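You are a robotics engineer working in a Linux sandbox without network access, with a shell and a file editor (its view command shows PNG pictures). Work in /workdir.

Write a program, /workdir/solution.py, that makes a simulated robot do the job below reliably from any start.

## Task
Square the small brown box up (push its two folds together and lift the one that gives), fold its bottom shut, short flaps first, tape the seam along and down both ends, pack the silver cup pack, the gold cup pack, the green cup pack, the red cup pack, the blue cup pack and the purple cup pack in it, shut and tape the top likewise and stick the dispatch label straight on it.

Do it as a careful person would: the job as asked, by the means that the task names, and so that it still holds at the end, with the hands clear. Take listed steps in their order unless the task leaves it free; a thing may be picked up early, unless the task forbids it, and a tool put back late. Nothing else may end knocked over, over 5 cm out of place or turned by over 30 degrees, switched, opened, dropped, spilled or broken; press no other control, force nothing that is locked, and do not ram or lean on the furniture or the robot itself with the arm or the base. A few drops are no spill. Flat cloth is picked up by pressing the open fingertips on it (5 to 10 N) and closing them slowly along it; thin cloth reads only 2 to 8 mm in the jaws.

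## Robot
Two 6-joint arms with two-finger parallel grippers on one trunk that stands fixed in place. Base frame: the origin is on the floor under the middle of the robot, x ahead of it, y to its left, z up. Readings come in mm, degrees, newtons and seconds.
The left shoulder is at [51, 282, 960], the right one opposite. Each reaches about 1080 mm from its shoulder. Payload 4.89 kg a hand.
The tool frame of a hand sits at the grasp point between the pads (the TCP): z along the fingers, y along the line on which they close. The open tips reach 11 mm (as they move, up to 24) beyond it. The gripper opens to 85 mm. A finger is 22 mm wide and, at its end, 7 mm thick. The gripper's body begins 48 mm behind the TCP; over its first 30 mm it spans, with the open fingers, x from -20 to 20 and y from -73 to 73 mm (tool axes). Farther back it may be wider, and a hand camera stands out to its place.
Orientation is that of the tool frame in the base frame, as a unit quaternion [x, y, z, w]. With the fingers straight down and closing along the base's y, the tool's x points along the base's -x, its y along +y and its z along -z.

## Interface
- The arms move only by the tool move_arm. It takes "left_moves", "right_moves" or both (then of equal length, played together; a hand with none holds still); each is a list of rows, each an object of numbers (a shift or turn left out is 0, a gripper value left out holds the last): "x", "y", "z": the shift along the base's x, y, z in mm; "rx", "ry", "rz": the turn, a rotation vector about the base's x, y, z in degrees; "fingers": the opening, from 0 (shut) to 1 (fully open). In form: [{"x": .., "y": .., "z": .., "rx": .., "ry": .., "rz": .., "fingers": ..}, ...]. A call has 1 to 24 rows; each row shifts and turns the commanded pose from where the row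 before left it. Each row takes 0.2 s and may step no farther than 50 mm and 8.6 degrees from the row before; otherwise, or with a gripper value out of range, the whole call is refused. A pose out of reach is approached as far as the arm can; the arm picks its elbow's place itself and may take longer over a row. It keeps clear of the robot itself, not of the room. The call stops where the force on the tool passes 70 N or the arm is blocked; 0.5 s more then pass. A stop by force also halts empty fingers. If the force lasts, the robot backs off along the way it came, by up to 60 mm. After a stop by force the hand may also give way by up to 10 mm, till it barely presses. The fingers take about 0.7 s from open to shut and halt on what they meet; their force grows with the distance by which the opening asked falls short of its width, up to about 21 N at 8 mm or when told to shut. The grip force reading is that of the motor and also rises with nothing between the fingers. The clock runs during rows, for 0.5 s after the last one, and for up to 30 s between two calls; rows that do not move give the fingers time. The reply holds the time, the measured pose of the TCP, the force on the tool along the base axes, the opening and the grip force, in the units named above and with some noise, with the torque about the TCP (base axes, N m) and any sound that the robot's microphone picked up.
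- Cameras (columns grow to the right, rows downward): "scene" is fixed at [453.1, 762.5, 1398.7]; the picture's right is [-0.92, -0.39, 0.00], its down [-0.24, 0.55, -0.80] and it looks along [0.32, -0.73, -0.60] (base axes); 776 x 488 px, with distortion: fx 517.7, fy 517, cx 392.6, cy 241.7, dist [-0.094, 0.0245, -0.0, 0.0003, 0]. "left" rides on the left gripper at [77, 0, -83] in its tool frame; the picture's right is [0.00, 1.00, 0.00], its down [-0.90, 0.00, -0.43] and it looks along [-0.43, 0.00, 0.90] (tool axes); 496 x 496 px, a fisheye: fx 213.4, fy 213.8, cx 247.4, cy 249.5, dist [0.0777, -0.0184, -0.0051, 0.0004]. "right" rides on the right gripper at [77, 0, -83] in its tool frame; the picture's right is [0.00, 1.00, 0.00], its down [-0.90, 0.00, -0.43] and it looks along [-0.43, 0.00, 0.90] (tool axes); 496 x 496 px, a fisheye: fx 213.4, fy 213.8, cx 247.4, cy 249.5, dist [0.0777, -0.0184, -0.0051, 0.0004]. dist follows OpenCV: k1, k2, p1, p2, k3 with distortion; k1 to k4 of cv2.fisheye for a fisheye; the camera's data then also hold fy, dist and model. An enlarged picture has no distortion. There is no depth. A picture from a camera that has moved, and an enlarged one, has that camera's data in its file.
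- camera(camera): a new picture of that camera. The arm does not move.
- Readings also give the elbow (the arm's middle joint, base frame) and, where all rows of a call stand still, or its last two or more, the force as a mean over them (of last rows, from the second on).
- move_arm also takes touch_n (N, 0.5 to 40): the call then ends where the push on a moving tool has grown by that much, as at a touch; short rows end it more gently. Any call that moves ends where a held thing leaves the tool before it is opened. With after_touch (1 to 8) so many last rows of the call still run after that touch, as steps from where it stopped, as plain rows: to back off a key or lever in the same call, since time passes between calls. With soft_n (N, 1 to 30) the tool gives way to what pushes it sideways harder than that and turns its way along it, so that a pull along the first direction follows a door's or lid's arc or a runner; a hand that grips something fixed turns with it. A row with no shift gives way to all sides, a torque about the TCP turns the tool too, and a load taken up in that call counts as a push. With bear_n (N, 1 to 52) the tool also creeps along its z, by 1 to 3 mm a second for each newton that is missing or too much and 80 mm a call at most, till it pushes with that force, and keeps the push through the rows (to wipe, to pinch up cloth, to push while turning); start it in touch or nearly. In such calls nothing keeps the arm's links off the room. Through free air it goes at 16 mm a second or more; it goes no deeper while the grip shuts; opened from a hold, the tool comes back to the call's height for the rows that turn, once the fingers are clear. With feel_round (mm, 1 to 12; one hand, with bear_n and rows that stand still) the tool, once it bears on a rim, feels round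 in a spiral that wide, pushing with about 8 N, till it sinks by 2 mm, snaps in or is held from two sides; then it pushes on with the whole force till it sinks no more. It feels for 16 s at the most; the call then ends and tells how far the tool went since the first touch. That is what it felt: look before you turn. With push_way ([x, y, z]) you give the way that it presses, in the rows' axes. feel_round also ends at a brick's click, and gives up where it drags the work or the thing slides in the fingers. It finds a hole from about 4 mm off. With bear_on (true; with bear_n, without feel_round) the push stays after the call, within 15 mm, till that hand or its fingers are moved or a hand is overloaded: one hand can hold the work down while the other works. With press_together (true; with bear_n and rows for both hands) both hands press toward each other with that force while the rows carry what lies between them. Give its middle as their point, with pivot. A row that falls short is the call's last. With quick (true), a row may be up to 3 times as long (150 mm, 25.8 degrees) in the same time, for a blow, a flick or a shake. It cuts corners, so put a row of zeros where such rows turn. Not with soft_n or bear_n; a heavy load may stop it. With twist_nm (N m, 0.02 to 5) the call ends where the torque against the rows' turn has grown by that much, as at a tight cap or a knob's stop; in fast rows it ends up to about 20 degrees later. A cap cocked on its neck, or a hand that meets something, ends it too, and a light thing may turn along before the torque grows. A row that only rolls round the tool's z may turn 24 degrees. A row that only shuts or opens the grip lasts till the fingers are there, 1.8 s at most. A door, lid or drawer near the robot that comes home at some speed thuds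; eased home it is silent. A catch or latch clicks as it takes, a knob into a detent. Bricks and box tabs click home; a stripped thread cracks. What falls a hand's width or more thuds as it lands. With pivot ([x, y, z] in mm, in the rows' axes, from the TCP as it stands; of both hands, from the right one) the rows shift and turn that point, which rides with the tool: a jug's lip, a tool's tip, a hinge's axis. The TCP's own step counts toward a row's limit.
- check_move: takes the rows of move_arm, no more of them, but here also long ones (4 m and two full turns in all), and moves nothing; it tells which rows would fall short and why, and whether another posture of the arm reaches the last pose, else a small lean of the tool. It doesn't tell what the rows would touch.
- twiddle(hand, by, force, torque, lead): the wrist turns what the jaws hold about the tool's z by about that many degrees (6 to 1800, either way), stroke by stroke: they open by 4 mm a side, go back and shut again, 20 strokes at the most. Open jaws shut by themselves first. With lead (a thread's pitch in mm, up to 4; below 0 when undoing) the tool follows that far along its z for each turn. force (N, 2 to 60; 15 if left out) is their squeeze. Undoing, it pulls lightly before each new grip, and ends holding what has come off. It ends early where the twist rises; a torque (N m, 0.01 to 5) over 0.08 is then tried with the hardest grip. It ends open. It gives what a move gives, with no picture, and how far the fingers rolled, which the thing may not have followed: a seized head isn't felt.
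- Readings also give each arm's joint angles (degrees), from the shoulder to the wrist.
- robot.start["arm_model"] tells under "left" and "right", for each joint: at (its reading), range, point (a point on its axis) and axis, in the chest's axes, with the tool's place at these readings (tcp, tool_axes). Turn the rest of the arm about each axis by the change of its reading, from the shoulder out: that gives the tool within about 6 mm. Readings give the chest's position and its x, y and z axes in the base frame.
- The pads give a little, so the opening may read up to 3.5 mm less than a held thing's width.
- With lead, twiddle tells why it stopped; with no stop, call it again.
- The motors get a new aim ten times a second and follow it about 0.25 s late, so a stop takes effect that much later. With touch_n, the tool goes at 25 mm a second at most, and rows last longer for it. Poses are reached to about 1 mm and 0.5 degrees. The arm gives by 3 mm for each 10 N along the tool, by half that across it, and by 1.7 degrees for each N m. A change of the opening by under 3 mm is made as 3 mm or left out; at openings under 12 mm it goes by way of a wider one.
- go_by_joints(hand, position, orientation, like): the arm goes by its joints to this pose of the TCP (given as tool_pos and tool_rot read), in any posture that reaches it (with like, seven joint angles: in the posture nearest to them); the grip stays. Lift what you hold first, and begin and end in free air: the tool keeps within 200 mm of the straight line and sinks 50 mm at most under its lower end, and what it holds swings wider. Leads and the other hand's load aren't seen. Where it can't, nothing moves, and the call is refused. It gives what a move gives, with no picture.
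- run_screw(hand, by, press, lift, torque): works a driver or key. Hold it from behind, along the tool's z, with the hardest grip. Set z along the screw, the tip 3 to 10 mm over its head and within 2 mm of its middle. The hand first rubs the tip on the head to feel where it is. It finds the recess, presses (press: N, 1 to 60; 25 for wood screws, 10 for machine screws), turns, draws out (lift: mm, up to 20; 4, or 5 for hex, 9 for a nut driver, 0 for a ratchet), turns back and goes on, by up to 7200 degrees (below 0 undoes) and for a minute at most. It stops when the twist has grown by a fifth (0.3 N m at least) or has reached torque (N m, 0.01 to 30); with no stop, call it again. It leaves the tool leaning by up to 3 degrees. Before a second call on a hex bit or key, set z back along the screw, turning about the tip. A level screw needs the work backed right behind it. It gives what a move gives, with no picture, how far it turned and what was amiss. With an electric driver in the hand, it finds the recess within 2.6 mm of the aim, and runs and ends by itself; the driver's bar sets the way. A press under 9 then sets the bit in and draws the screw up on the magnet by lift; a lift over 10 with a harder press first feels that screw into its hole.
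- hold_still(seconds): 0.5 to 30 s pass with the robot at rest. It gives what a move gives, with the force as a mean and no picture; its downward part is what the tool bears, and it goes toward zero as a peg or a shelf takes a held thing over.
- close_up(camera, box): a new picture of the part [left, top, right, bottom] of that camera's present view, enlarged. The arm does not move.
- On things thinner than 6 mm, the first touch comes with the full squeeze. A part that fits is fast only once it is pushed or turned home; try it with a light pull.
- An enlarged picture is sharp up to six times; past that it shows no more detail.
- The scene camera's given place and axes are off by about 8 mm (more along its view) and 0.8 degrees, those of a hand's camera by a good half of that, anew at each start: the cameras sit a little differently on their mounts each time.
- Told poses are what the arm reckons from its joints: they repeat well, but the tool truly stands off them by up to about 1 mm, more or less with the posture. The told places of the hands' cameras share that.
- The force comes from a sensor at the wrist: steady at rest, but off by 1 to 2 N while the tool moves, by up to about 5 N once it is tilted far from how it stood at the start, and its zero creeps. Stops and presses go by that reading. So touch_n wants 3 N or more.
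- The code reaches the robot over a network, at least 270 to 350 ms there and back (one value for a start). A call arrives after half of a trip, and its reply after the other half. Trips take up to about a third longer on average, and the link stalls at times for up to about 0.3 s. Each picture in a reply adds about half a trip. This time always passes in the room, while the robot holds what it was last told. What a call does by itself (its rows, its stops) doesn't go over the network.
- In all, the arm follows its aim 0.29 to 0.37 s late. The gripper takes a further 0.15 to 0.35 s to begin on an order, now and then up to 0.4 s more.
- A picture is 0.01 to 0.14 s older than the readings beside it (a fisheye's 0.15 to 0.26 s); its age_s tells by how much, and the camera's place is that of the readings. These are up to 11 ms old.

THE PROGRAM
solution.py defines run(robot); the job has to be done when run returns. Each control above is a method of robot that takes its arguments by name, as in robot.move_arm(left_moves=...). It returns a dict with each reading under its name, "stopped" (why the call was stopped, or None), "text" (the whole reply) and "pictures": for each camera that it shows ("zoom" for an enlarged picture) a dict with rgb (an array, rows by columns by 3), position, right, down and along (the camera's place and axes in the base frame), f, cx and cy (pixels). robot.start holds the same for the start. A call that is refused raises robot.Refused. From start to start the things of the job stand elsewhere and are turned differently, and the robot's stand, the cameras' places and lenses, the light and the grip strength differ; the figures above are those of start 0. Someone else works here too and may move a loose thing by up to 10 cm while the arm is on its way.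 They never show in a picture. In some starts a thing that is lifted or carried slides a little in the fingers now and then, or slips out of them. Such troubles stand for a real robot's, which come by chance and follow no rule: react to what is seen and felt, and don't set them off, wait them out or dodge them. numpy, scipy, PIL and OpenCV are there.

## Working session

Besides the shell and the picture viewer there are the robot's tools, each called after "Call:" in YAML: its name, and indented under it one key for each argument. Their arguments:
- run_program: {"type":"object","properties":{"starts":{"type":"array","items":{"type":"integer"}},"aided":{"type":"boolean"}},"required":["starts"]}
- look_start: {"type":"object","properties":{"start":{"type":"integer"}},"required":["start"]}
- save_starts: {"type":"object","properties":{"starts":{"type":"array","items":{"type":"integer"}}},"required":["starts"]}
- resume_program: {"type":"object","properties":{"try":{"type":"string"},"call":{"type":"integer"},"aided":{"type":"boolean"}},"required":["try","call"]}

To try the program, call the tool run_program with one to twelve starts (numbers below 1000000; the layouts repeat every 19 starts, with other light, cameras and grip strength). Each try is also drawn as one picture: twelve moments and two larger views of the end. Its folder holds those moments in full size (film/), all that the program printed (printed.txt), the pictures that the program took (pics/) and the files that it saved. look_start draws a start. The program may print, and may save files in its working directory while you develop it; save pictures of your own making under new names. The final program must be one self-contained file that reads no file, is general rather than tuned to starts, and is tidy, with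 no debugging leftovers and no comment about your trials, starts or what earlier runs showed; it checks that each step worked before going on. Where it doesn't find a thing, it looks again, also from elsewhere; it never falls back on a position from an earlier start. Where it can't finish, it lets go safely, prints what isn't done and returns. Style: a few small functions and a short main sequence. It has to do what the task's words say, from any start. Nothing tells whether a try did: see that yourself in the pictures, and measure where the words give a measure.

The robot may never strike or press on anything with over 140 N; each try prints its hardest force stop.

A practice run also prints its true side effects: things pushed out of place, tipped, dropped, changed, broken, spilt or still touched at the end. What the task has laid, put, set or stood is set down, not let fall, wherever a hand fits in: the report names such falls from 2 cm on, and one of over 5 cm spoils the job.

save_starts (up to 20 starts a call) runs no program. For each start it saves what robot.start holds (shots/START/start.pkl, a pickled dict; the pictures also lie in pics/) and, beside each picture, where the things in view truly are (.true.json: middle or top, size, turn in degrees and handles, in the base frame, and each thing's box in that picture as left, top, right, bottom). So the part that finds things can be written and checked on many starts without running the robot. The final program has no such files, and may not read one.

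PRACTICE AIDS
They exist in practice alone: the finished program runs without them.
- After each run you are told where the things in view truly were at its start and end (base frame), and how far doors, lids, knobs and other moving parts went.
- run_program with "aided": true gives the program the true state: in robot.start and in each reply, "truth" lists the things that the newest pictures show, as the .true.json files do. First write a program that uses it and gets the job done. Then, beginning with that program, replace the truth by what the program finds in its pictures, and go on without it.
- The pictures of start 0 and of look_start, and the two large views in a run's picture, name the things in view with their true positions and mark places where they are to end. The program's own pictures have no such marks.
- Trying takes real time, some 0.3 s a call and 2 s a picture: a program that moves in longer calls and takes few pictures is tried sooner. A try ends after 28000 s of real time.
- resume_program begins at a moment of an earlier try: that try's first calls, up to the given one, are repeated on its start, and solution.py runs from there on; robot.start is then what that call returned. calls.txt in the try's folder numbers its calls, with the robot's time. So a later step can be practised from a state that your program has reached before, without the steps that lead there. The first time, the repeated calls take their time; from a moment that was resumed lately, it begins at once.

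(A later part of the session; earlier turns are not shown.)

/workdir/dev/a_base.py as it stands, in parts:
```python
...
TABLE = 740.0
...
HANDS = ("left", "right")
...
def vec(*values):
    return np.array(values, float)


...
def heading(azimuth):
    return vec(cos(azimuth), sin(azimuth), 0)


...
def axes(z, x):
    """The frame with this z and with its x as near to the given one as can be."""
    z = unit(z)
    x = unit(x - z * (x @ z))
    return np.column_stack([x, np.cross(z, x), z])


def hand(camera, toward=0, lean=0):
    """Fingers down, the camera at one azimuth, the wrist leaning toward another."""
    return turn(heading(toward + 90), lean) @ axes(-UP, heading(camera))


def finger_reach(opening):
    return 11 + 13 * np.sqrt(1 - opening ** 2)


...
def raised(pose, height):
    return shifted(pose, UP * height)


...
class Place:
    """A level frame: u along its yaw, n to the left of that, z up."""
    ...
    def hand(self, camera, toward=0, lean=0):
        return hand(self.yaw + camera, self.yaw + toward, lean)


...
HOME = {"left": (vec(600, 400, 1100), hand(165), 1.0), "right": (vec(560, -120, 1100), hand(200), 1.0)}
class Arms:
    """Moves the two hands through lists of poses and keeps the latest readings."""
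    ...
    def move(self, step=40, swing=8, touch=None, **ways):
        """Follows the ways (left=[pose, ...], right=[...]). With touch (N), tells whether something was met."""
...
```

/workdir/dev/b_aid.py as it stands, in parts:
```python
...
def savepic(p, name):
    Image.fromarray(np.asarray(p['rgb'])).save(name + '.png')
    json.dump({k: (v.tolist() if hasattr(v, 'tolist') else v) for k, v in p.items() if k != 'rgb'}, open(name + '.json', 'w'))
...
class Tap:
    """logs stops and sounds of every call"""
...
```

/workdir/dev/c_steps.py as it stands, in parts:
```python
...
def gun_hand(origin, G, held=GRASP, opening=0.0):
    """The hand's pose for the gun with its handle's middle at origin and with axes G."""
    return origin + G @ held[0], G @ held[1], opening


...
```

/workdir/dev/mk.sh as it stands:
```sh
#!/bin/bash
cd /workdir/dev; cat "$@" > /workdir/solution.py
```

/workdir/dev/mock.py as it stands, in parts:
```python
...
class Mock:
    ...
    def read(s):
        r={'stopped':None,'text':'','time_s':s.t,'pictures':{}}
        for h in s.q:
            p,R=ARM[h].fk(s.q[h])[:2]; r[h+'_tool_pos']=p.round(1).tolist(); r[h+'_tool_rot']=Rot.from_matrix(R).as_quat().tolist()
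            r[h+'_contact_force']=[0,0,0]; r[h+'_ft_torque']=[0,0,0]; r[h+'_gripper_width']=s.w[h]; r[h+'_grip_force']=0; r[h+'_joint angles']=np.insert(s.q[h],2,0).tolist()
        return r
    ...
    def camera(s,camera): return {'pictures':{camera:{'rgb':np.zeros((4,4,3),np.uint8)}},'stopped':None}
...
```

View /tmp/m.png

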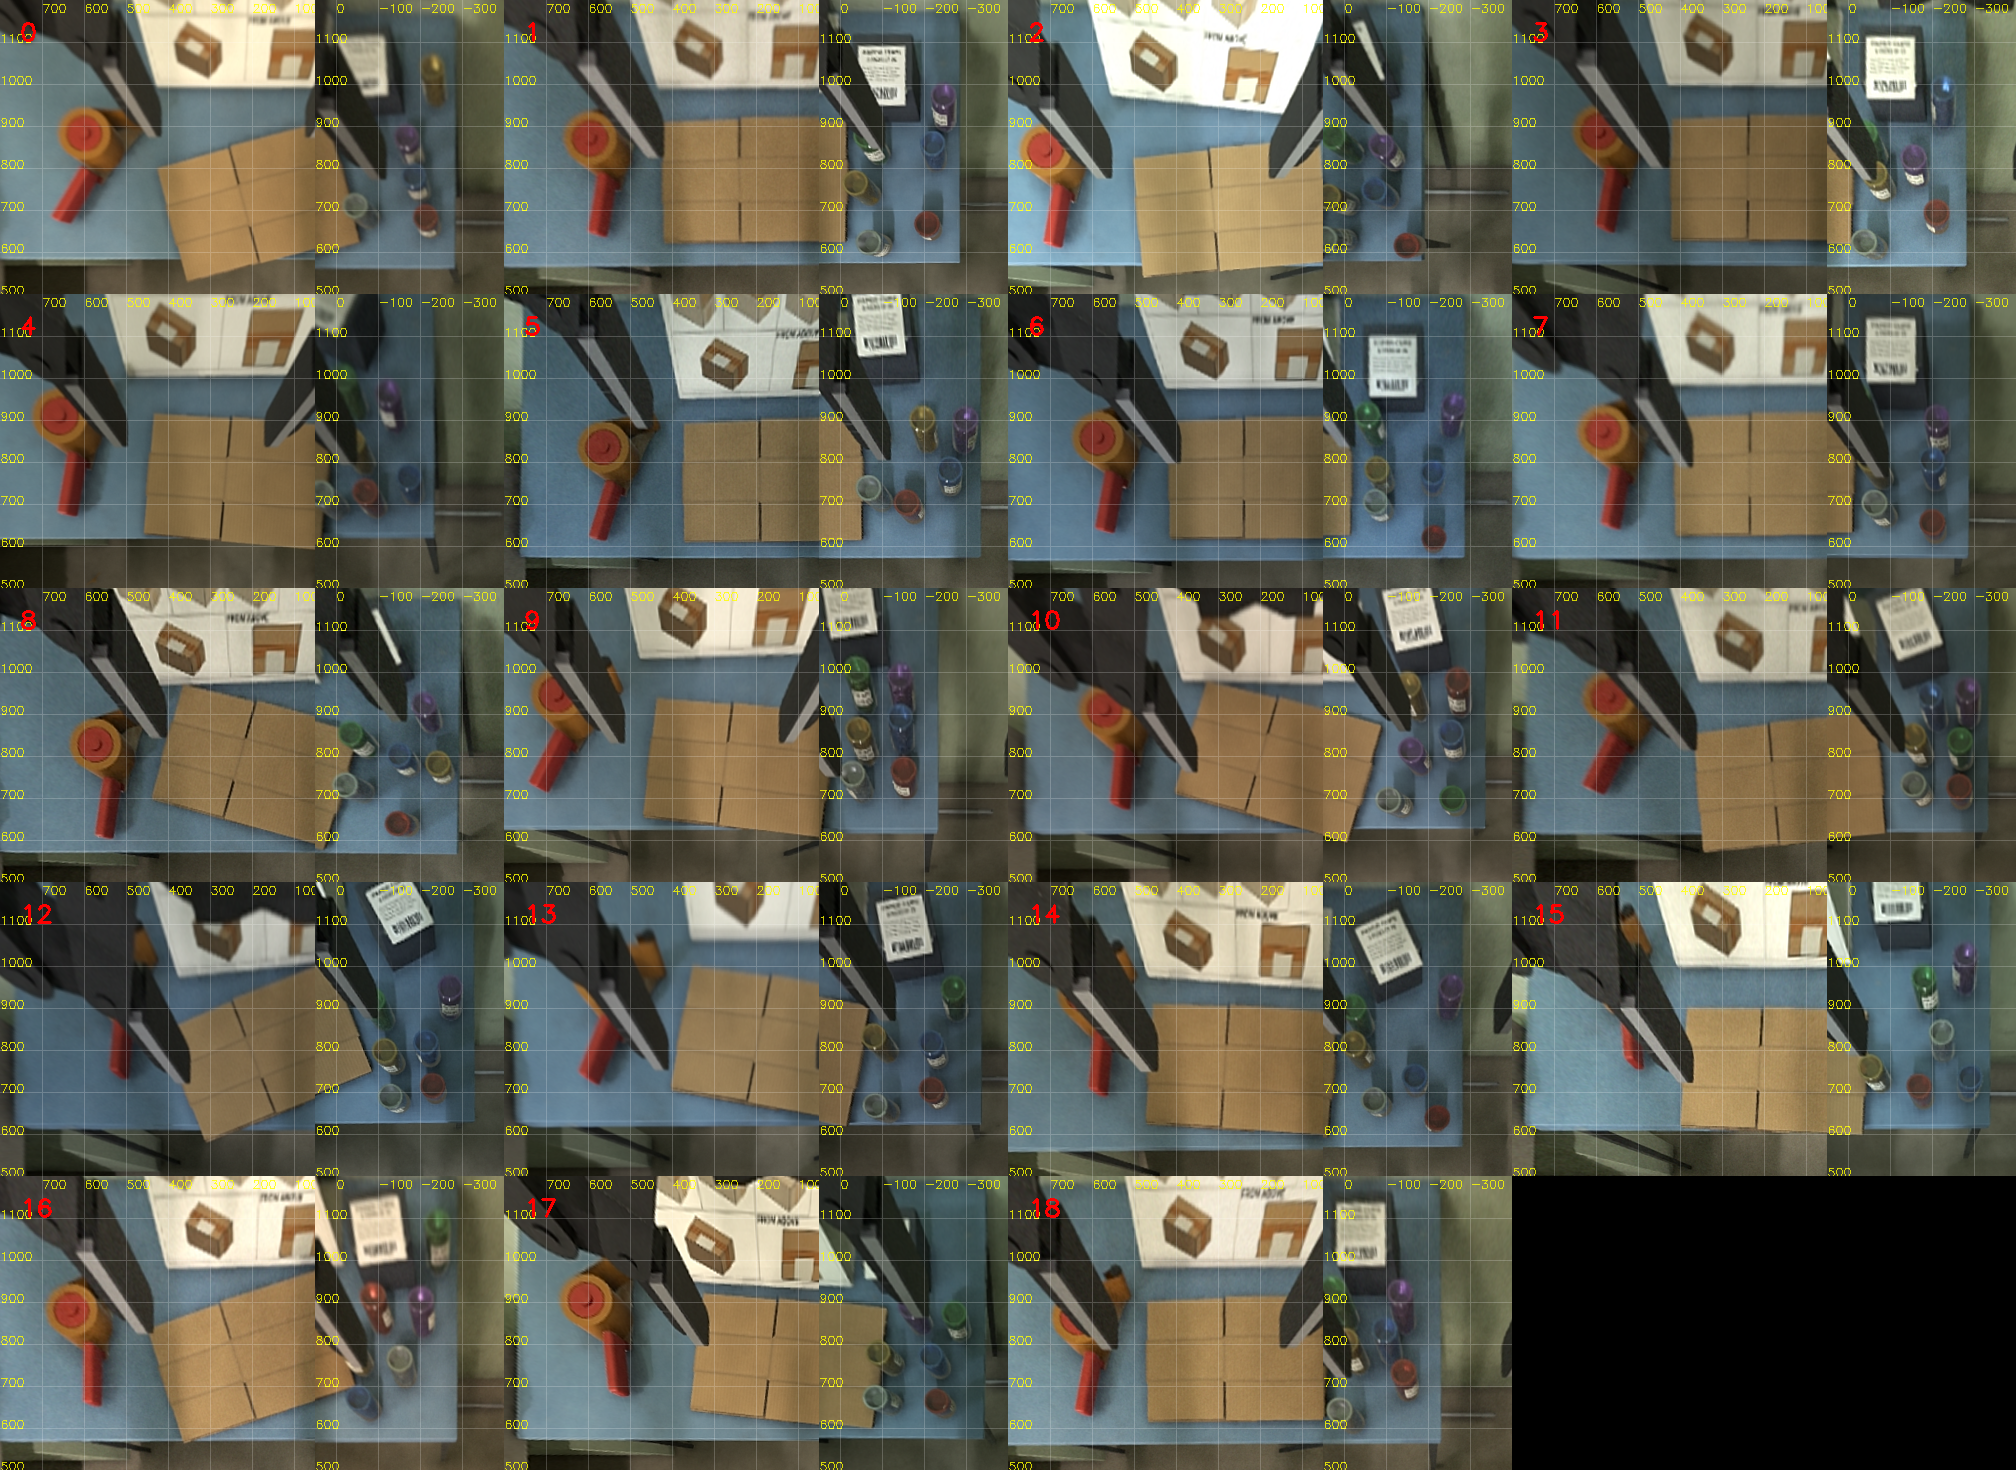

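```bash
cd /workdir/dev; ls ../runs/035_start20/pics | head -8
python3 - <<'EOF'
s=open('a_base.py').read()
s=s.replace('''def finger_reach(opening):''','''def facing(point, target, camera, opening=1.0):
    """The pose at the point with the fingers toward the target, which the hand's camera then sees well."""
    return point, axes(target - point, heading(camera)), opening


def finger_reach(opening):''')
open('a_base.py','w').write(s)
EOF
cat > m14.py <<'EOF'

def run(robot):
    arms = Arms(Tap(robot))
    T = {t['name']: t for t in robot.start.get('truth', []) or []}
    def shot(name, *hs):
        for h in hs:
            r = robot.camera(camera=h); savepic(r['pictures'][h], name + '_' + h[0])
            T.update({t['name']: t for t in r.get('truth', []) or []})
            json.dump(r.get('truth', []), open(name + '_' + h[0] + '.true.json', 'w'))
    mid = vec(750, 200, TABLE)
    arms.move(left=[facing(vec(690, 560, 1040), vec(790, 570, TABLE), 180)], right=[facing(vec(620, 20, 1020), mid, 210)])
    shot('s0', *HANDS)
    arms.move(right=[facing(vec(660, -20, 1020), mid, 120)]); shot('s1', 'right')
    arms.move(right=[facing(vec(620, 60, 1020), mid, 210), facing(vec(640, 80, 1020), mid, 300)]); shot('s2', 'right')
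    arms.move(left=[facing(vec(680, 260, 1030), mid, 180)], right=[facing(vec(700, -160, 1030), vec(760, -150, TABLE), 200)])
    shot('s3', *HANDS)
    arms.move(left=[facing(vec(740, 300, 1030), mid, 90)], right=[facing(vec(820, -170, 1020), vec(900, -150, TABLE), 180)])
    shot('s4', *HANDS)
    arms.move(left=[facing(vec(730, 260, 1030), mid, 180), facing(vec(760, 220, 1030), mid, 270)], right=[facing(vec(740, -200, 1030), vec(790, -150, TABLE), 270)])
    shot('s5', *HANDS)
    if 'red tape gun' in T:
        g = T['red tape gun']; gun = Place(*g['handles'][0], g['yaw'])
        arms.move(left=[HOME['left'], raised(gun_hand(gun.origin, gun.R, opening=1.0), 110)]); shot('g0', 'left')
        arms.move(left=[raised(gun_hand(gun.origin, gun.R, opening=1.0), 55)]); shot('g1', 'left')
        for i, c in enumerate(('silver', 'blue', 'red')):
            p = T[c + ' cup pack']['centre']
            lean = 10 + max(0, np.hypot(p[0] - 60, p[1] + 420) - 850) / 5
            arms.move(right=[(vec(p[0], p[1], 880), hand(200, 200, lean), 0.9)]); shot('c%d' % i, 'right')
        arms.move(right=[(vec(p[0], p[1], 835), hand(200, 200, lean), 0.9)]); shot('c3', 'right')
        p = vec(*T['dispatch label']['centre'])
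        arms.move(right=[raised(arms.aim['right'], 100), facing(p + vec(-110, 0, 130), p, 180)]); shot('l0', 'right')
    json.dump(T, open('truth.json', 'w'))
EOF
./mk.sh a_base.py b_aid.py c_steps.py m14.py; ./py mock.py | cut -c1-200
```

```text
462_zoom.json
462_zoom.png
465_zoom.json
465_zoom.png
467_zoom.json
467_zoom.png
469_zoom.json
469_zoom.png
1 l p[ 690  560 1040] q[-27  12  98 128  83 -26] step3 s5=0.99 e88..98 r p[ 620   20 1020] q[ 20  19 103 155  70   2] step7 s5=0.94 e98..104 clear 71 Rw3/fore
2 r p[ 660  -20 1020] q[ 12  21  99 146  58  73] step7 s5=0.85 e99..103 clear 69 Rw3/fore
3 r p[ 640   80 1020] q[ 28  26  88 143  80 -92] step8 s5=0.86 e88..98 clear 69 Rw3/fore
4 l p[ 680  260 1030] q[ -2  13  97 123  78   1] step2 s5=0.98 e97..100 r p[ 700 -160 1030] q[ 11  21  85 118  90  -9] step7 s5=0.99 e85..91 clear 73 Lw3/fore
5 l p[ 740  300 1030] q[ -8  25  78 102  71 -98] step8 s5=0.94 e78..97 r p[ 820 -170 1020] q[  8  35  68 119  88   9] step2 s5=1.00 e68..84 clear 71 Lw3/fore
6 l p[ 760  220 1030] q[ 4 33 64 95 86 94] step8 s5=0.95 e64..81 r p[ 740 -200 1030] q[  4  24  81 115  81 -86] step8 s5=0.99 e70..81 clear 72 Lw3/fore
```

Call:
run_program:
  starts: [38,40,42,46,48,50,51,53]
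  aided: true

```text
start 38: the program ran to its end; ended at 60 s after 30 calls; force stops 0; side effects: none; picture: runs/036_start38/film.png
truly, at the start (base frame, mm): small brown box middle [687.0, 269.0, 742.0], turned -75.0 degrees; silver cup pack middle [686.0, -85.0, 774.0], turned 174.0 degrees; small brown box inside top [644.0, 258.0, 833.0], turned -75.0 degrees; gold cup pack middle [975.0, -240.0, 774.0], turned 172.0 degrees; green cup pack middle [842.0, -99.0, 774.0], turned -93.0 degrees; red cup pack middle [664.0, -228.0, 774.0], turned -95.0 degrees; blue cup pack middle [749.0, -203.0, 774.0], turned -81.0 degrees; purple cup pack middle [829.0, -188.0, 774.0], turned -62.0 degrees; dispatch label middle [962.0, -104.0, 815.0], turned -86.0 degrees; small brown box front bottom flap middle [594.0, 245.0, 742.0], turned to 0.0 degrees (shut 90.0, open 0.0); small brown box left bottom flap middle [588.0, 284.0, 749.0], turned to 0.0 degrees (shut 90.0, open 0.0); small brown box back bottom flap middle [640.0, 71.0, 752.0], turned to 0.0 degrees (shut 90.0, open 0.0); small brown box left wall middle [677.0, 308.0, 749.0], turned to 2.0 degrees (shut 90.0, open 0.0); small brown box back wall middle [733.0, 95.0, 752.0], turned to 178.0 degrees (shut 90.0, open 0.0); small brown box left top flap middle [767.0, 332.0, 749.0], turned to 0.0 degrees (shut 90.0, open 0.0); small brown box front top flap middle [781.0, 294.0, 742.0], turned to 0.0 degrees (shut 90.0, open 0.0)
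truly, at the end (base frame, mm): small brown box middle [687.0, 269.0, 742.0], turned -75.0 degrees; silver cup pack middle [686.0, -85.0, 774.0], turned 174.0 degrees; small brown box inside top [644.0, 258.0, 833.0], turned -75.0 degrees; gold cup pack middle [975.0, -240.0, 774.0], turned 172.0 degrees; green cup pack middle [842.0, -99.0, 774.0], turned -93.0 degrees; red cup pack middle [664.0, -228.0, 774.0], turned -95.0 degrees; blue cup pack middle [749.0, -203.0, 774.0], turned -81.0 degrees; purple cup pack middle [829.0, -188.0, 774.0], turned -62.0 degrees; dispatch label middle [962.0, -104.0, 815.0], turned -86.0 degrees; red tape gun middle [799.0, 570.0, 769.0], turned -31.0 degrees; label feeder middle [988.0, -102.0, 777.0], turned -86.0 degrees; small brown box left top flap middle [767.0, 332.0, 749.0], turned to 0.0 degrees (shut 90.0, open 0.0); small brown box right top flap middle [833.0, 80.0, 745.0], turned to -0.0 degrees (shut 90.0, open 0.0); small brown box right wall middle [744.0, 56.0, 745.0], turned to 2.0 degrees (shut 90.0, open 0.0); small brown box left wall middle [677.0, 308.0, 749.0], turned to 2.0 degrees (shut 90.0, open 0.0); small brown box back top flap middle [826.0, 120.0, 752.0], turned to 0.0 degrees (shut 90.0, open 0.0)
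truly, parts that move: small brown box front bottom flap turns from 90 (shut) to 0 (open) degrees: 0 at the start, 0 to 0 on the way, 0 at the end; small brown box left bottom flap turns from 90 (shut) to 0 (open) degrees: 0 at the start, 0 to 0 on the way, 0 at the end; small brown box back bottom flap turns from 90 (shut) to 0 (open) degrees: 0 at the start, 0 to 0 on the way, 0 at the end; small brown box left wall turns from 90 (shut) to 0 (open) degrees: 2 at the start, 2 to 2 on the way, 2 at the end; small brown box back wall turns from 90 (shut) to 0 (open) degrees: 178 at the start, 178 to 178 on the way, 178 at the end; small brown box left top flap turns from 90 (shut) to 0 (open) degrees: 0 at the start, 0 to 0 on the way, 0 at the end; small brown box front top flap turns from 90 (shut) to 0 (open) degrees: 0 at the start, 0 to 0 on the way, 0 at the end; small brown box back top flap turns from 90 (shut) to 0 (open) degrees: 0 at the start, 0 to 0 on the way, 0 at the end

start 40: the program ran to its end; ended at 53 s after 30 calls; force stops 0; side effects: none; picture: runs/036_start40/film.png
truly, at the start (base frame, mm): small brown box middle [693.0, 362.0, 742.0], turned -85.0 degrees; silver cup pack middle [624.0, -11.0, 774.0], turned 15.0 degrees; small brown box inside top [649.0, 358.0, 833.0], turned -85.0 degrees; gold cup pack middle [708.0, -19.0, 774.0], turned -41.0 degrees; green cup pack middle [827.0, -28.0, 774.0], turned 57.0 degrees; red cup pack middle [611.0, -173.0, 774.0], turned 141.0 degrees; blue cup pack middle [721.0, -110.0, 774.0], turned 126.0 degrees; purple cup pack middle [811.0, -124.0, 774.0], turned -24.0 degrees; dispatch label middle [971.0, -72.0, 815.0], turned -70.0 degrees; small brown box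 back bottom flap middle [613.0, 174.0, 752.0], turned to 0.0 degrees (shut 90.0, open 0.0); small brown box front bottom flap middle [597.0, 353.0, 742.0], turned to 0.0 degrees (shut 90.0, open 0.0); small brown box left bottom flap middle [598.0, 394.0, 749.0], turned to 0.0 degrees (shut 90.0, open 0.0); small brown box back wall middle [709.0, 182.0, 752.0], turned to 178.0 degrees (shut 90.0, open 0.0); small brown box left wall middle [690.0, 402.0, 749.0], turned to 2.0 degrees (shut 90.0, open 0.0); small brown box back top flap middle [805.0, 191.0, 752.0], turned to 0.0 degrees (shut 90.0, open 0.0); small brown box front top flap middle [789.0, 370.0, 742.0], turned to 0.0 degrees (shut 90.0, open 0.0)
truly, at the end (base frame, mm): small brown box middle [693.0, 362.0, 742.0], turned -85.0 degrees; silver cup pack middle [624.0, -11.0, 774.0], turned 15.0 degrees; small brown box inside top [649.0, 358.0, 833.0], turned -85.0 degrees; gold cup pack middle [708.0, -19.0, 774.0], turned -41.0 degrees; green cup pack middle [827.0, -28.0, 774.0], turned 57.0 degrees; red cup pack middle [611.0, -173.0, 774.0], turned 141.0 degrees; blue cup pack middle [721.0, -110.0, 774.0], turned 126.0 degrees; purple cup pack middle [811.0, -124.0, 774.0], turned -24.0 degrees; dispatch label middle [971.0, -72.0, 815.0], turned -70.0 degrees; red tape gun middle [763.0, 662.0, 769.0], turned -10.0 degrees; label feeder middle [995.0, -63.0, 777.0], turned -70.0 degrees; small brown box left top flap middle [782.0, 409.0, 749.0], turned to 0.0 degrees (shut 90.0, open 0.0); small brown box left wall middle [690.0, 402.0, 749.0], turned to 2.0 degrees (shut 90.0, open 0.0); small brown box left bottom flap middle [598.0, 394.0, 749.0], turned to 0.0 degrees (shut 90.0,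 open 0.0); small brown box right top flap middle [804.0, 150.0, 745.0], turned to -0.0 degrees (shut 90.0, open 0.0); small brown box front top flap middle [789.0, 370.0, 742.0], turned to 0.0 degrees (shut 90.0, open 0.0)
truly, parts that move: small brown box back bottom flap turns from 90 (shut) to 0 (open) degrees: 0 at the start, 0 to 0 on the way, 0 at the end; small brown box front bottom flap turns from 90 (shut) to 0 (open) degrees: 0 at the start, 0 to 0 on the way, 0 at the end; small brown box left bottom flap turns from 90 (shut) to 0 (open) degrees: 0 at the start, 0 to 0 on the way, 0 at the end; small brown box back wall turns from 90 (shut) to 0 (open) degrees: 178 at the start, 178 to 178 on the way, 178 at the end; small brown box left wall turns from 90 (shut) to 0 (open) degrees: 2 at the start, 2 to 2 on the way, 2 at the end; small brown box back top flap turns from 90 (shut) to 0 (open) degrees: 0 at the start, 0 to 0 on the way, 0 at the end; small brown box front top flap turns from 90 (shut) to 0 (open) degrees: 0 at the start, 0 to 0 on the way, 0 at the end; small brown box left top flap turns from 90 (shut) to 0 (open) degrees: 0 at the start, 0 to 0 on the way, 0 at the end

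start 42: the program ran to its end; ended at 56 s after 30 calls; force stops 0; side effects: none; picture: runs/036_start42/film.png
truly, at the start (base frame, mm): small brown box middle [763.0, 316.0, 742.0], turned -95.0 degrees; silver cup pack middle [676.0, -17.0, 774.0], turned 63.0 degrees; small brown box inside top [718.0, 320.0, 833.0], turned -95.0 degrees; gold cup pack middle [778.0, -77.0, 774.0], turned 128.0 degrees; green cup pack middle [902.0, -61.0, 774.0], turned 72.0 degrees; red cup pack middle [680.0, -104.0, 774.0], turned -158.0 degrees; blue cup pack middle [709.0, -189.0, 774.0], turned 58.0 degrees; purple cup pack middle [873.0, -148.0, 774.0], turned -121.0 degrees; dispatch label middle [1044.0, -36.0, 815.0], turned -115.0 degrees; small brown box back bottom flap middle [650.0, 145.0, 752.0], turned to 0.0 degrees (shut 90.0, open 0.0); small brown box front bottom flap middle [667.0, 325.0, 742.0], turned to 0.0 degrees (shut 90.0, open 0.0); small brown box left bottom flap middle [674.0, 364.0, 749.0], turned to 0.0 degrees (shut 90.0, open 0.0); small brown box right bottom flap middle [651.0, 105.0, 745.0], turned to -0.0 degrees (shut 90.0, open 0.0); small brown box back wall middle [746.0, 137.0, 752.0], turned to 178.0 degrees (shut 90.0, open 0.0); small brown box left wall middle [766.0, 356.0, 749.0], turned to 2.0 degrees (shut 90.0, open 0.0); small brown box right wall middle [743.0, 97.0, 745.0], turned to 2.0 degrees (shut 90.0, open 0.0)
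truly, at the end (base frame, mm): small brown box middle [763.0, 316.0, 742.0], turned -95.0 degrees; silver cup pack middle [676.0, -17.0, 774.0], turned 63.0 degrees; small brown box inside top [718.0, 320.0, 833.0], turned -95.0 degrees; gold cup pack middle [778.0, -77.0, 774.0], turned 128.0 degrees; green cup pack middle [902.0, -61.0, 774.0], turned 72.0 degrees; red cup pack middle [680.0, -104.0, 774.0], turned -158.0 degrees; blue cup pack middle [709.0, -189.0, 774.0], turned 58.0 degrees; purple cup pack middle [873.0, -148.0, 774.0], turned -121.0 degrees; dispatch label middle [1044.0, -36.0, 815.0], turned -115.0 degrees; red tape gun middle [827.0, 602.0, 769.0], turned -10.0 degrees; label feeder middle [1068.0, -47.0, 777.0], turned -115.0 degrees; small brown box left wall middle [766.0, 356.0, 749.0], turned to 2.0 degrees (shut 90.0, open 0.0); small brown box right top flap middle [835.0, 88.0, 745.0], turned to -0.0 degrees (shut 90.0, open 0.0); small brown box left bottom flap middle [674.0, 364.0, 749.0], turned to 0.0 degrees (shut 90.0, open 0.0); small brown box back top flap middle [842.0, 128.0, 752.0], turned to 0.0 degrees (shut 90.0, open 0.0); small brown box left top flap middle [858.0, 348.0, 749.0], turned to 0.0 degrees (shut 90.0, open 0.0)
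truly, parts that move: small brown box back bottom flap turns from 90 (shut) to 0 (open) degrees: 0 at the start, 0 to 0 on the way, 0 at the end; small brown box front bottom flap turns from 90 (shut) to 0 (open) degrees: 0 at the start, 0 to 0 on the way, 0 at the end; small brown box left bottom flap turns from 90 (shut) to 0 (open) degrees: 0 at the start, 0 to 0 on the way, 0 at the end; small brown box right bottom flap turns from 90 (shut) to 0 (open) degrees: -0 at the start, -0 to -0 on the way, -0 at the end; small brown box back wall turns from 90 (shut) to 0 (open) degrees: 178 at the start, 178 to 178 on the way, 178 at the end; small brown box left wall turns from 90 (shut) to 0 (open) degrees: 2 at the start, 2 to 2 on the way, 2 at the end; small brown box right wall turns from 90 (shut) to 0 (open) degrees: 2 at the start, 2 to 2 on the way, 2 at the end; small brown box right top flap turns from 90 (shut) to 0 (open) degrees: -0 at the start, -0 to -0 on the way, -0 at the end

start 46: the program ran to its end; ended at 54 s after 30 calls; force stops 0; side effects: none; picture: runs/036_start46/film.png
truly, at the start (base frame, mm): small brown box middle [800.0, 281.0, 742.0], turned -105.0 degrees; silver cup pack middle [717.0, -67.0, 774.0], turned 119.0 degrees; small brown box inside top [757.0, 293.0, 833.0], turned -105.0 degrees; gold cup pack middle [763.0, -253.0, 774.0], turned -83.0 degrees; green cup pack middle [822.0, -76.0, 774.0], turned -58.0 degrees; red cup pack middle [641.0, -173.0, 774.0], turned 134.0 degrees; blue cup pack middle [780.0, -174.0, 774.0], turned -89.0 degrees; purple cup pack middle [883.0, -223.0, 774.0], turned -179.0 degrees; dispatch label middle [992.0, -115.0, 815.0], turned -65.0 degrees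; small brown box back bottom flap middle [660.0, 134.0, 752.0], turned to 0.0 degrees (shut 90.0, open 0.0); small brown box right bottom flap middle [653.0, 94.0, 745.0], turned to -0.0 degrees (shut 90.0, open 0.0); small brown box front bottom flap middle [708.0, 307.0, 742.0], turned to 0.0 degrees (shut 90.0, open 0.0); small brown box back wall middle [752.0, 108.0, 752.0], turned to 178.0 degrees (shut 90.0, open 0.0); small brown box left bottom flap middle [722.0, 345.0, 749.0], turned to 0.0 degrees (shut 90.0, open 0.0)
truly, at the end (base frame, mm): small brown box middle [800.0, 281.0, 742.0], turned -105.0 degrees; silver cup pack middle [717.0, -67.0, 774.0], turned 119.0 degrees; small brown box inside top [757.0, 293.0, 833.0], turned -105.0 degrees; gold cup pack middle [763.0, -253.0, 774.0], turned -83.0 degrees; green cup pack middle [822.0, -76.0, 774.0], turned -58.0 degrees; red cup pack middle [641.0, -173.0, 774.0], turned 134.0 degrees; blue cup pack middle [780.0, -174.0, 774.0], turned -89.0 degrees; purple cup pack middle [883.0, -223.0, 774.0], turned -179.0 degrees; dispatch label middle [992.0, -115.0, 815.0], turned -65.0 degrees; red tape gun middle [757.0, 530.0, 769.0], turned -8.0 degrees; small brown box left bottom flap middle [722.0, 345.0, 749.0], turned to 0.0 degrees (shut 90.0, open 0.0); label feeder middle [1016.0, -104.0, 777.0], turned -65.0 degrees; small brown box front bottom flap middle [708.0, 307.0, 742.0], turned to 0.0 degrees (shut 90.0, open 0.0); small brown box left wall middle [811.0, 320.0, 749.0], turned to 2.0 degrees (shut 90.0, open 0.0); small brown box right top flap middle [831.0, 45.0, 745.0], turned to -0.0 degrees (shut 90.0, open 0.0); small brown box back top flap middle [845.0, 82.0, 752.0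], turned to 0.0 degrees (shut 90.0, open 0.0)
truly, parts that move: small brown box back bottom flap turns from 90 (shut) to 0 (open) degrees: 0 at the start, 0 to 0 on the way, 0 at the end; small brown box right bottom flap turns from 90 (shut) to 0 (open) degrees: -0 at the start, -0 to -0 on the way, -0 at the end; small brown box front bottom flap turns from 90 (shut) to 0 (open) degrees: 0 at the start, 0 to 0 on the way, 0 at the end; small brown box back wall turns from 90 (shut) to 0 (open) degrees: 178 at the start, 178 to 178 on the way, 178 at the end; small brown box left bottom flap turns from 90 (shut) to 0 (open) degrees: 0 at the start, 0 to 0 on the way, 0 at the end; small brown box back top flap turns from 90 (shut) to 0 (open) degrees: 0 at the start, 0 to 0 on the way, 0 at the end; small brown box right wall turns from 90 (shut) to 0 (open) degrees: 2 at the start, 2 to 2 on the way, 2 at the end; small brown box left wall turns from 90 (shut) to 0 (open) degrees: 2 at the start, 2 to 2 on the way, 2 at the end

start 48: the program ran to its end; ended at 54 s after 30 calls; force stops 0; side effects: none; picture: runs/036_start48/film.png
truly, at the start (base frame, mm): small brown box middle [811.0, 244.0, 742.0], turned -106.0 degrees; silver cup pack middle [671.0, -139.0, 774.0], turned -7.0 degrees; small brown box inside top [768.0, 256.0, 833.0], turned -106.0 degrees; gold cup pack middle [897.0, -177.0, 774.0], turned -128.0 degrees; green cup pack middle [674.0, -264.0, 774.0], turned -154.0 degrees; red cup pack middle [906.0, -275.0, 774.0], turned -102.0 degrees; blue cup pack middle [803.0, -262.0, 774.0], turned -86.0 degrees; purple cup pack middle [769.0, -183.0, 774.0], turned 3.0 degrees; dispatch label middle [1019.0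, -190.0, 815.0], turned -77.0 degrees; small brown box back bottom flap middle [668.0, 98.0, 752.0], turned to 0.0 degrees (shut 90.0, open 0.0); small brown box front bottom flap middle [718.0, 270.0, 742.0], turned to 0.0 degrees (shut 90.0, open 0.0); small brown box right bottom flap middle [661.0, 58.0, 745.0], turned to -0.0 degrees (shut 90.0, open 0.0); small brown box left bottom flap middle [733.0, 308.0, 749.0], turned to 0.0 degrees (shut 90.0, open 0.0)
truly, at the end (base frame, mm): small brown box middle [811.0, 244.0, 742.0], turned -106.0 degrees; silver cup pack middle [671.0, -139.0, 774.0], turned -7.0 degrees; small brown box inside top [768.0, 256.0, 833.0], turned -106.0 degrees; gold cup pack middle [897.0, -177.0, 774.0], turned -128.0 degrees; red cup pack middle [906.0, -275.0, 774.0], turned -102.0 degrees; blue cup pack middle [803.0, -262.0, 774.0], turned -86.0 degrees; purple cup pack middle [769.0, -183.0, 774.0], turned 3.0 degrees; dispatch label middle [1019.0, -190.0, 815.0], turned -77.0 degrees; red tape gun middle [821.0, 516.0, 769.0], turned -5.0 degrees; small brown box left bottom flap middle [733.0, 308.0, 749.0], turned to 0.0 degrees (shut 90.0, open 0.0); label feeder middle [1044.0, -185.0, 777.0], turned -77.0 degrees; small brown box left wall middle [822.0, 282.0, 749.0], turned to 2.0 degrees (shut 90.0, open 0.0); small brown box front bottom flap middle [718.0, 270.0, 742.0], turned to 0.0 degrees (shut 90.0, open 0.0); small brown box right top flap middle [838.0, 6.0, 745.0], turned to -0.0 degrees (shut 90.0, open 0.0); small brown box left top flap middle [911.0, 256.0, 749.0], turned to 0.0 degrees (shut 90.0, open 0.0); small brown box back top flap middle [853.0, 44.0, 752.0], turned to 0.0 degrees (shut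 90.0, open 0.0)
truly, parts that move: small brown box back bottom flap turns from 90 (shut) to 0 (open) degrees: 0 at the start, 0 to 0 on the way, 0 at the end; small brown box front bottom flap turns from 90 (shut) to 0 (open) degrees: 0 at the start, 0 to 0 on the way, 0 at the end; small brown box right bottom flap turns from 90 (shut) to 0 (open) degrees: -0 at the start, -0 to -0 on the way, -0 at the end; small brown box left bottom flap turns from 90 (shut) to 0 (open) degrees: 0 at the start, 0 to 0 on the way, 0 at the end; small brown box right wall turns from 90 (shut) to 0 (open) degrees: 2 at the start, 2 to 2 on the way, 2 at the end; small brown box back wall turns from 90 (shut) to 0 (open) degrees: 178 at the start, 178 to 178 on the way, 178 at the end; small brown box right top flap turns from 90 (shut) to 0 (open) degrees: -0 at the start, -0 to -0 on the way, -0 at the end; small brown box back top flap turns from 90 (shut) to 0 (open) degrees: 0 at the start, 0 to 0 on the way, 0 at the end

start 50: the program ran to its end; ended at 54 s after 30 calls; force stops 0; side effects: none; picture: runs/036_start50/film.png
truly, at the start (base frame, mm): small brown box middle [762.0, 245.0, 742.0], turned -68.0 degrees; silver cup pack middle [670.0, -156.0, 774.0], turned -97.0 degrees; small brown box inside top [720.0, 229.0, 833.0], turned -68.0 degrees; gold cup pack middle [761.0, -145.0, 774.0], turned -101.0 degrees; green cup pack middle [864.0, -121.0, 774.0], turned 147.0 degrees; red cup pack middle [691.0, -241.0, 774.0], turned 31.0 degrees; blue cup pack middle [778.0, -228.0, 774.0], turned -166.0 degrees; purple cup pack middle [888.0, -278.0, 774.0], turned -91.0 degrees; dispatch label middle [1037.0, -180.0, 815.0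], turned -62.0 degrees; small brown box left bottom flap middle [661.0, 249.0, 749.0], turned to 0.0 degrees (shut 90.0, open 0.0); small brown box front bottom flap middle [672.0, 210.0, 742.0], turned to 0.0 degrees (shut 90.0, open 0.0); small brown box left wall middle [747.0, 283.0, 749.0], turned to 2.0 degrees (shut 90.0, open 0.0)
truly, at the end (base frame, mm): small brown box middle [762.0, 245.0, 742.0], turned -68.0 degrees; silver cup pack middle [670.0, -156.0, 774.0], turned -97.0 degrees; small brown box inside top [720.0, 229.0, 833.0], turned -68.0 degrees; gold cup pack middle [761.0, -145.0, 774.0], turned -101.0 degrees; green cup pack middle [864.0, -121.0, 774.0], turned 147.0 degrees; red cup pack middle [691.0, -241.0, 774.0], turned 31.0 degrees; blue cup pack middle [778.0, -228.0, 774.0], turned -166.0 degrees; purple cup pack middle [888.0, -278.0, 774.0], turned -91.0 degrees; dispatch label middle [1037.0, -180.0, 815.0], turned -62.0 degrees; red tape gun middle [878.0, 501.0, 769.0], turned -5.0 degrees; small brown box left top flap middle [833.0, 317.0, 749.0], turned to 0.0 degrees (shut 90.0, open 0.0); label feeder middle [1060.0, -167.0, 777.0], turned -62.0 degrees; small brown box front top flap middle [851.0, 281.0, 742.0], turned to 0.0 degrees (shut 90.0, open 0.0); small brown box left wall middle [747.0, 283.0, 749.0], turned to 2.0 degrees (shut 90.0, open 0.0); small brown box left bottom flap middle [661.0, 249.0, 749.0], turned to 0.0 degrees (shut 90.0, open 0.0); small brown box right wall middle [843.0, 41.0, 745.0], turned to 2.0 degrees (shut 90.0, open 0.0)
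truly, parts that move: small brown box left bottom flap turns from 90 (shut) to 0 (open) degrees: 0 at the start, 0 to 0 on the way, 0 at the end; small brown box front bottom flap turns from 90 (shut) to 0 (open) degrees: 0 at the start, 0 to 0 on the way, 0 at the end; small brown box left wall turns from 90 (shut) to 0 (open) degrees: 2 at the start, 2 to 2 on the way, 2 at the end; small brown box back bottom flap turns from 90 (shut) to 0 (open) degrees: 0 at the start, 0 to 0 on the way, 0 at the end; small brown box right bottom flap turns from 90 (shut) to 0 (open) degrees: -0 at the start, -0 to -0 on the way, -0 at the end; small brown box back wall turns from 90 (shut) to 0 (open) degrees: 178 at the start, 178 to 178 on the way, 178 at the end; small brown box back top flap turns from 90 (shut) to 0 (open) degrees: 0 at the start, 0 to 0 on the way, 0 at the end; small brown box left top flap turns from 90 (shut) to 0 (open) degrees: 0 at the start, 0 to 0 on the way, 0 at the end

start 51: the program ran to its end; ended at 53 s after 30 calls; force stops 0; side effects: none; picture: runs/036_start51/film.png
truly, at the start (base frame, mm): small brown box middle [811.0, 254.0, 742.0], turned -101.0 degrees; silver cup pack middle [647.0, -120.0, 774.0], turned -156.0 degrees; small brown box inside top [767.0, 263.0, 833.0], turned -101.0 degrees; gold cup pack middle [787.0, -117.0, 774.0], turned 142.0 degrees; green cup pack middle [882.0, -278.0, 774.0], turned -168.0 degrees; red cup pack middle [679.0, -233.0, 774.0], turned -51.0 degrees; blue cup pack middle [773.0, -232.0, 774.0], turned -74.0 degrees; purple cup pack middle [945.0, -40.0, 774.0], turned 83.0 degrees; dispatch label middle [993.0, -183.0, 815.0], turned -79.0 degrees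; small brown box back bottom flap middle [683.0, 95.0, 752.0], turned to 0.0 degrees (shut 90.0, open 0.0); small brown box front bottom flap middle [716.0, 272.0, 742.0], turned to 0.0 degrees (shut 90.0, open 0.0); small brown box left bottom flap middle [727.0, 311.0, 749.0], turned to 0.0 degrees (shut 90.0, open 0.0); small brown box back wall middle [777.0, 78.0, 752.0], turned to 178.0 degrees (shut 90.0, open 0.0); small brown box left wall middle [818.0, 294.0, 749.0], turned to 2.0 degrees (shut 90.0, open 0.0)
truly, at the end (base frame, mm): small brown box middle [811.0, 254.0, 742.0], turned -101.0 degrees; silver cup pack middle [690.0, -158.0, 774.0], turned -155.0 degrees; small brown box inside top [767.0, 263.0, 833.0], turned -101.0 degrees; gold cup pack middle [787.0, -117.0, 774.0], turned 142.0 degrees; green cup pack middle [882.0, -278.0, 774.0], turned -168.0 degrees; red cup pack middle [679.0, -233.0, 774.0], turned -51.0 degrees; blue cup pack middle [773.0, -232.0, 774.0], turned -74.0 degrees; purple cup pack middle [945.0, -40.0, 774.0], turned 83.0 degrees; dispatch label middle [993.0, -183.0, 815.0], turned -79.0 degrees; red tape gun middle [850.0, 527.0, 769.0], turned -23.0 degrees; label feeder middle [1018.0, -178.0, 777.0], turned -79.0 degrees; small brown box left bottom flap middle [727.0, 311.0, 749.0], turned to 0.0 degrees (shut 90.0, open 0.0); small brown box left wall middle [818.0, 294.0, 749.0], turned to 2.0 degrees (shut 90.0, open 0.0); small brown box left top flap middle [909.0, 277.0, 749.0], turned to 0.0 degrees (shut 90.0, open 0.0); small brown box front bottom flap middle [716.0, 272.0, 742.0], turned to 0.0 degrees (shut 90.0, open 0.0); small brown box right top flap middle [861.0, 21.0, 745.0], turned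 to -0.0 degrees (shut 90.0, open 0.0)
truly, parts that move: small brown box back bottom flap turns from 90 (shut) to 0 (open) degrees: 0 at the start, 0 to 0 on the way, 0 at the end; small brown box front bottom flap turns from 90 (shut) to 0 (open) degrees: 0 at the start, 0 to 0 on the way, 0 at the end; small brown box left bottom flap turns from 90 (shut) to 0 (open) degrees: 0 at the start, 0 to 0 on the way, 0 at the end; small brown box back wall turns from 90 (shut) to 0 (open) degrees: 178 at the start, 178 to 178 on the way, 178 at the end; small brown box left wall turns from 90 (shut) to 0 (open) degrees: 2 at the start, 2 to 2 on the way, 2 at the end; small brown box back top flap turns from 90 (shut) to 0 (open) degrees: 0 at the start, 0 to 0 on the way, 0 at the end; small brown box right bottom flap turns from 90 (shut) to 0 (open) degrees: -0 at the start, -0 to -0 on the way, -0 at the end; small brown box left top flap turns from 90 (shut) to 0 (open) degrees: 0 at the start, 0 to 0 on the way, 0 at the end

start 53: the program ran to its end; ended at 56 s after 30 calls; force stops 0; side effects: none; picture: runs/036_start53/film.png
truly, at the start (base frame, mm): small brown box middle [755.0, 263.0, 742.0], turned -93.0 degrees; silver cup pack middle [791.0, -225.0, 774.0], turned 99.0 degrees; small brown box inside top [710.0, 265.0, 833.0], turned -93.0 degrees; gold cup pack middle [721.0, -80.0, 774.0], turned -94.0 degrees; green cup pack middle [901.0, -189.0, 774.0], turned -62.0 degrees; red cup pack middle [683.0, -179.0, 774.0], turned 69.0 degrees; blue cup pack middle [701.0, -282.0, 774.0], turned -15.0 degrees; purple cup pack middle [946.0, -273.0, 774.0], turned -161.0 degrees; dispatch label middle [1061.0, -137.0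, 815.0], turned -87.0 degrees; small brown box front bottom flap middle [659.0, 268.0, 742.0], turned to 0.0 degrees (shut 90.0, open 0.0); small brown box left bottom flap middle [664.0, 307.0, 749.0], turned to 0.0 degrees (shut 90.0, open 0.0); small brown box back bottom flap middle [651.0, 88.0, 752.0], turned to 0.0 degrees (shut 90.0, open 0.0); small brown box right bottom flap middle [653.0, 48.0, 745.0], turned to -0.0 degrees (shut 90.0, open 0.0); small brown box left wall middle [757.0, 303.0, 749.0], turned to 2.0 degrees (shut 90.0, open 0.0); small brown box back wall middle [747.0, 84.0, 752.0], turned to 178.0 degrees (shut 90.0, open 0.0); small brown box left top flap middle [849.0, 299.0, 749.0], turned to 0.0 degrees (shut 90.0, open 0.0)
truly, at the end (base frame, mm): small brown box middle [755.0, 263.0, 742.0], turned -93.0 degrees; silver cup pack middle [791.0, -225.0, 774.0], turned 99.0 degrees; small brown box inside top [710.0, 265.0, 833.0], turned -93.0 degrees; gold cup pack middle [721.0, -80.0, 774.0], turned -94.0 degrees; green cup pack middle [901.0, -189.0, 774.0], turned -62.0 degrees; red cup pack middle [683.0, -179.0, 774.0], turned 69.0 degrees; blue cup pack middle [701.0, -282.0, 774.0], turned -15.0 degrees; purple cup pack middle [946.0, -273.0, 774.0], turned -161.0 degrees; dispatch label middle [1061.0, -137.0, 815.0], turned -87.0 degrees; red tape gun middle [898.0, 518.0, 769.0], turned 5.0 degrees; small brown box left top flap middle [849.0, 299.0, 749.0], turned to 0.0 degrees (shut 90.0, open 0.0); label feeder middle [1087.0, -136.0, 777.0], turned -87.0 degrees; small brown box left wall middle [757.0, 303.0, 749.0], turned to 2.0 degrees (shut 90.0, open 0.0); small brown box front top flap middle [851.0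, 259.0, 742.0], turned to 0.0 degrees (shut 90.0, open 0.0); small brown box left bottom flap middle [664.0, 307.0, 749.0], turned to 0.0 degrees (shut 90.0, open 0.0); small brown box right top flap middle [838.0, 39.0, 745.0], turned to -0.0 degrees (shut 90.0, open 0.0)
truly, parts that move: small brown box front bottom flap turns from 90 (shut) to 0 (open) degrees: 0 at the start, 0 to 0 on the way, 0 at the end; small brown box left bottom flap turns from 90 (shut) to 0 (open) degrees: 0 at the start, 0 to 0 on the way, 0 at the end; small brown box back bottom flap turns from 90 (shut) to 0 (open) degrees: 0 at the start, 0 to 0 on the way, 0 at the end; small brown box right bottom flap turns from 90 (shut) to 0 (open) degrees: -0 at the start, -0 to -0 on the way, -0 at the end; small brown box left wall turns from 90 (shut) to 0 (open) degrees: 2 at the start, 2 to 2 on the way, 2 at the end; small brown box back wall turns from 90 (shut) to 0 (open) degrees: 178 at the start, 178 to 178 on the way, 178 at the end; small brown box left top flap turns from 90 (shut) to 0 (open) degrees: 0 at the start, 0 to 0 on the way, 0 at the end; small brown box back top flap turns from 90 (shut) to 0 (open) degrees: 0 at the start, 0 to 0 on the way, 0 at the end
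```

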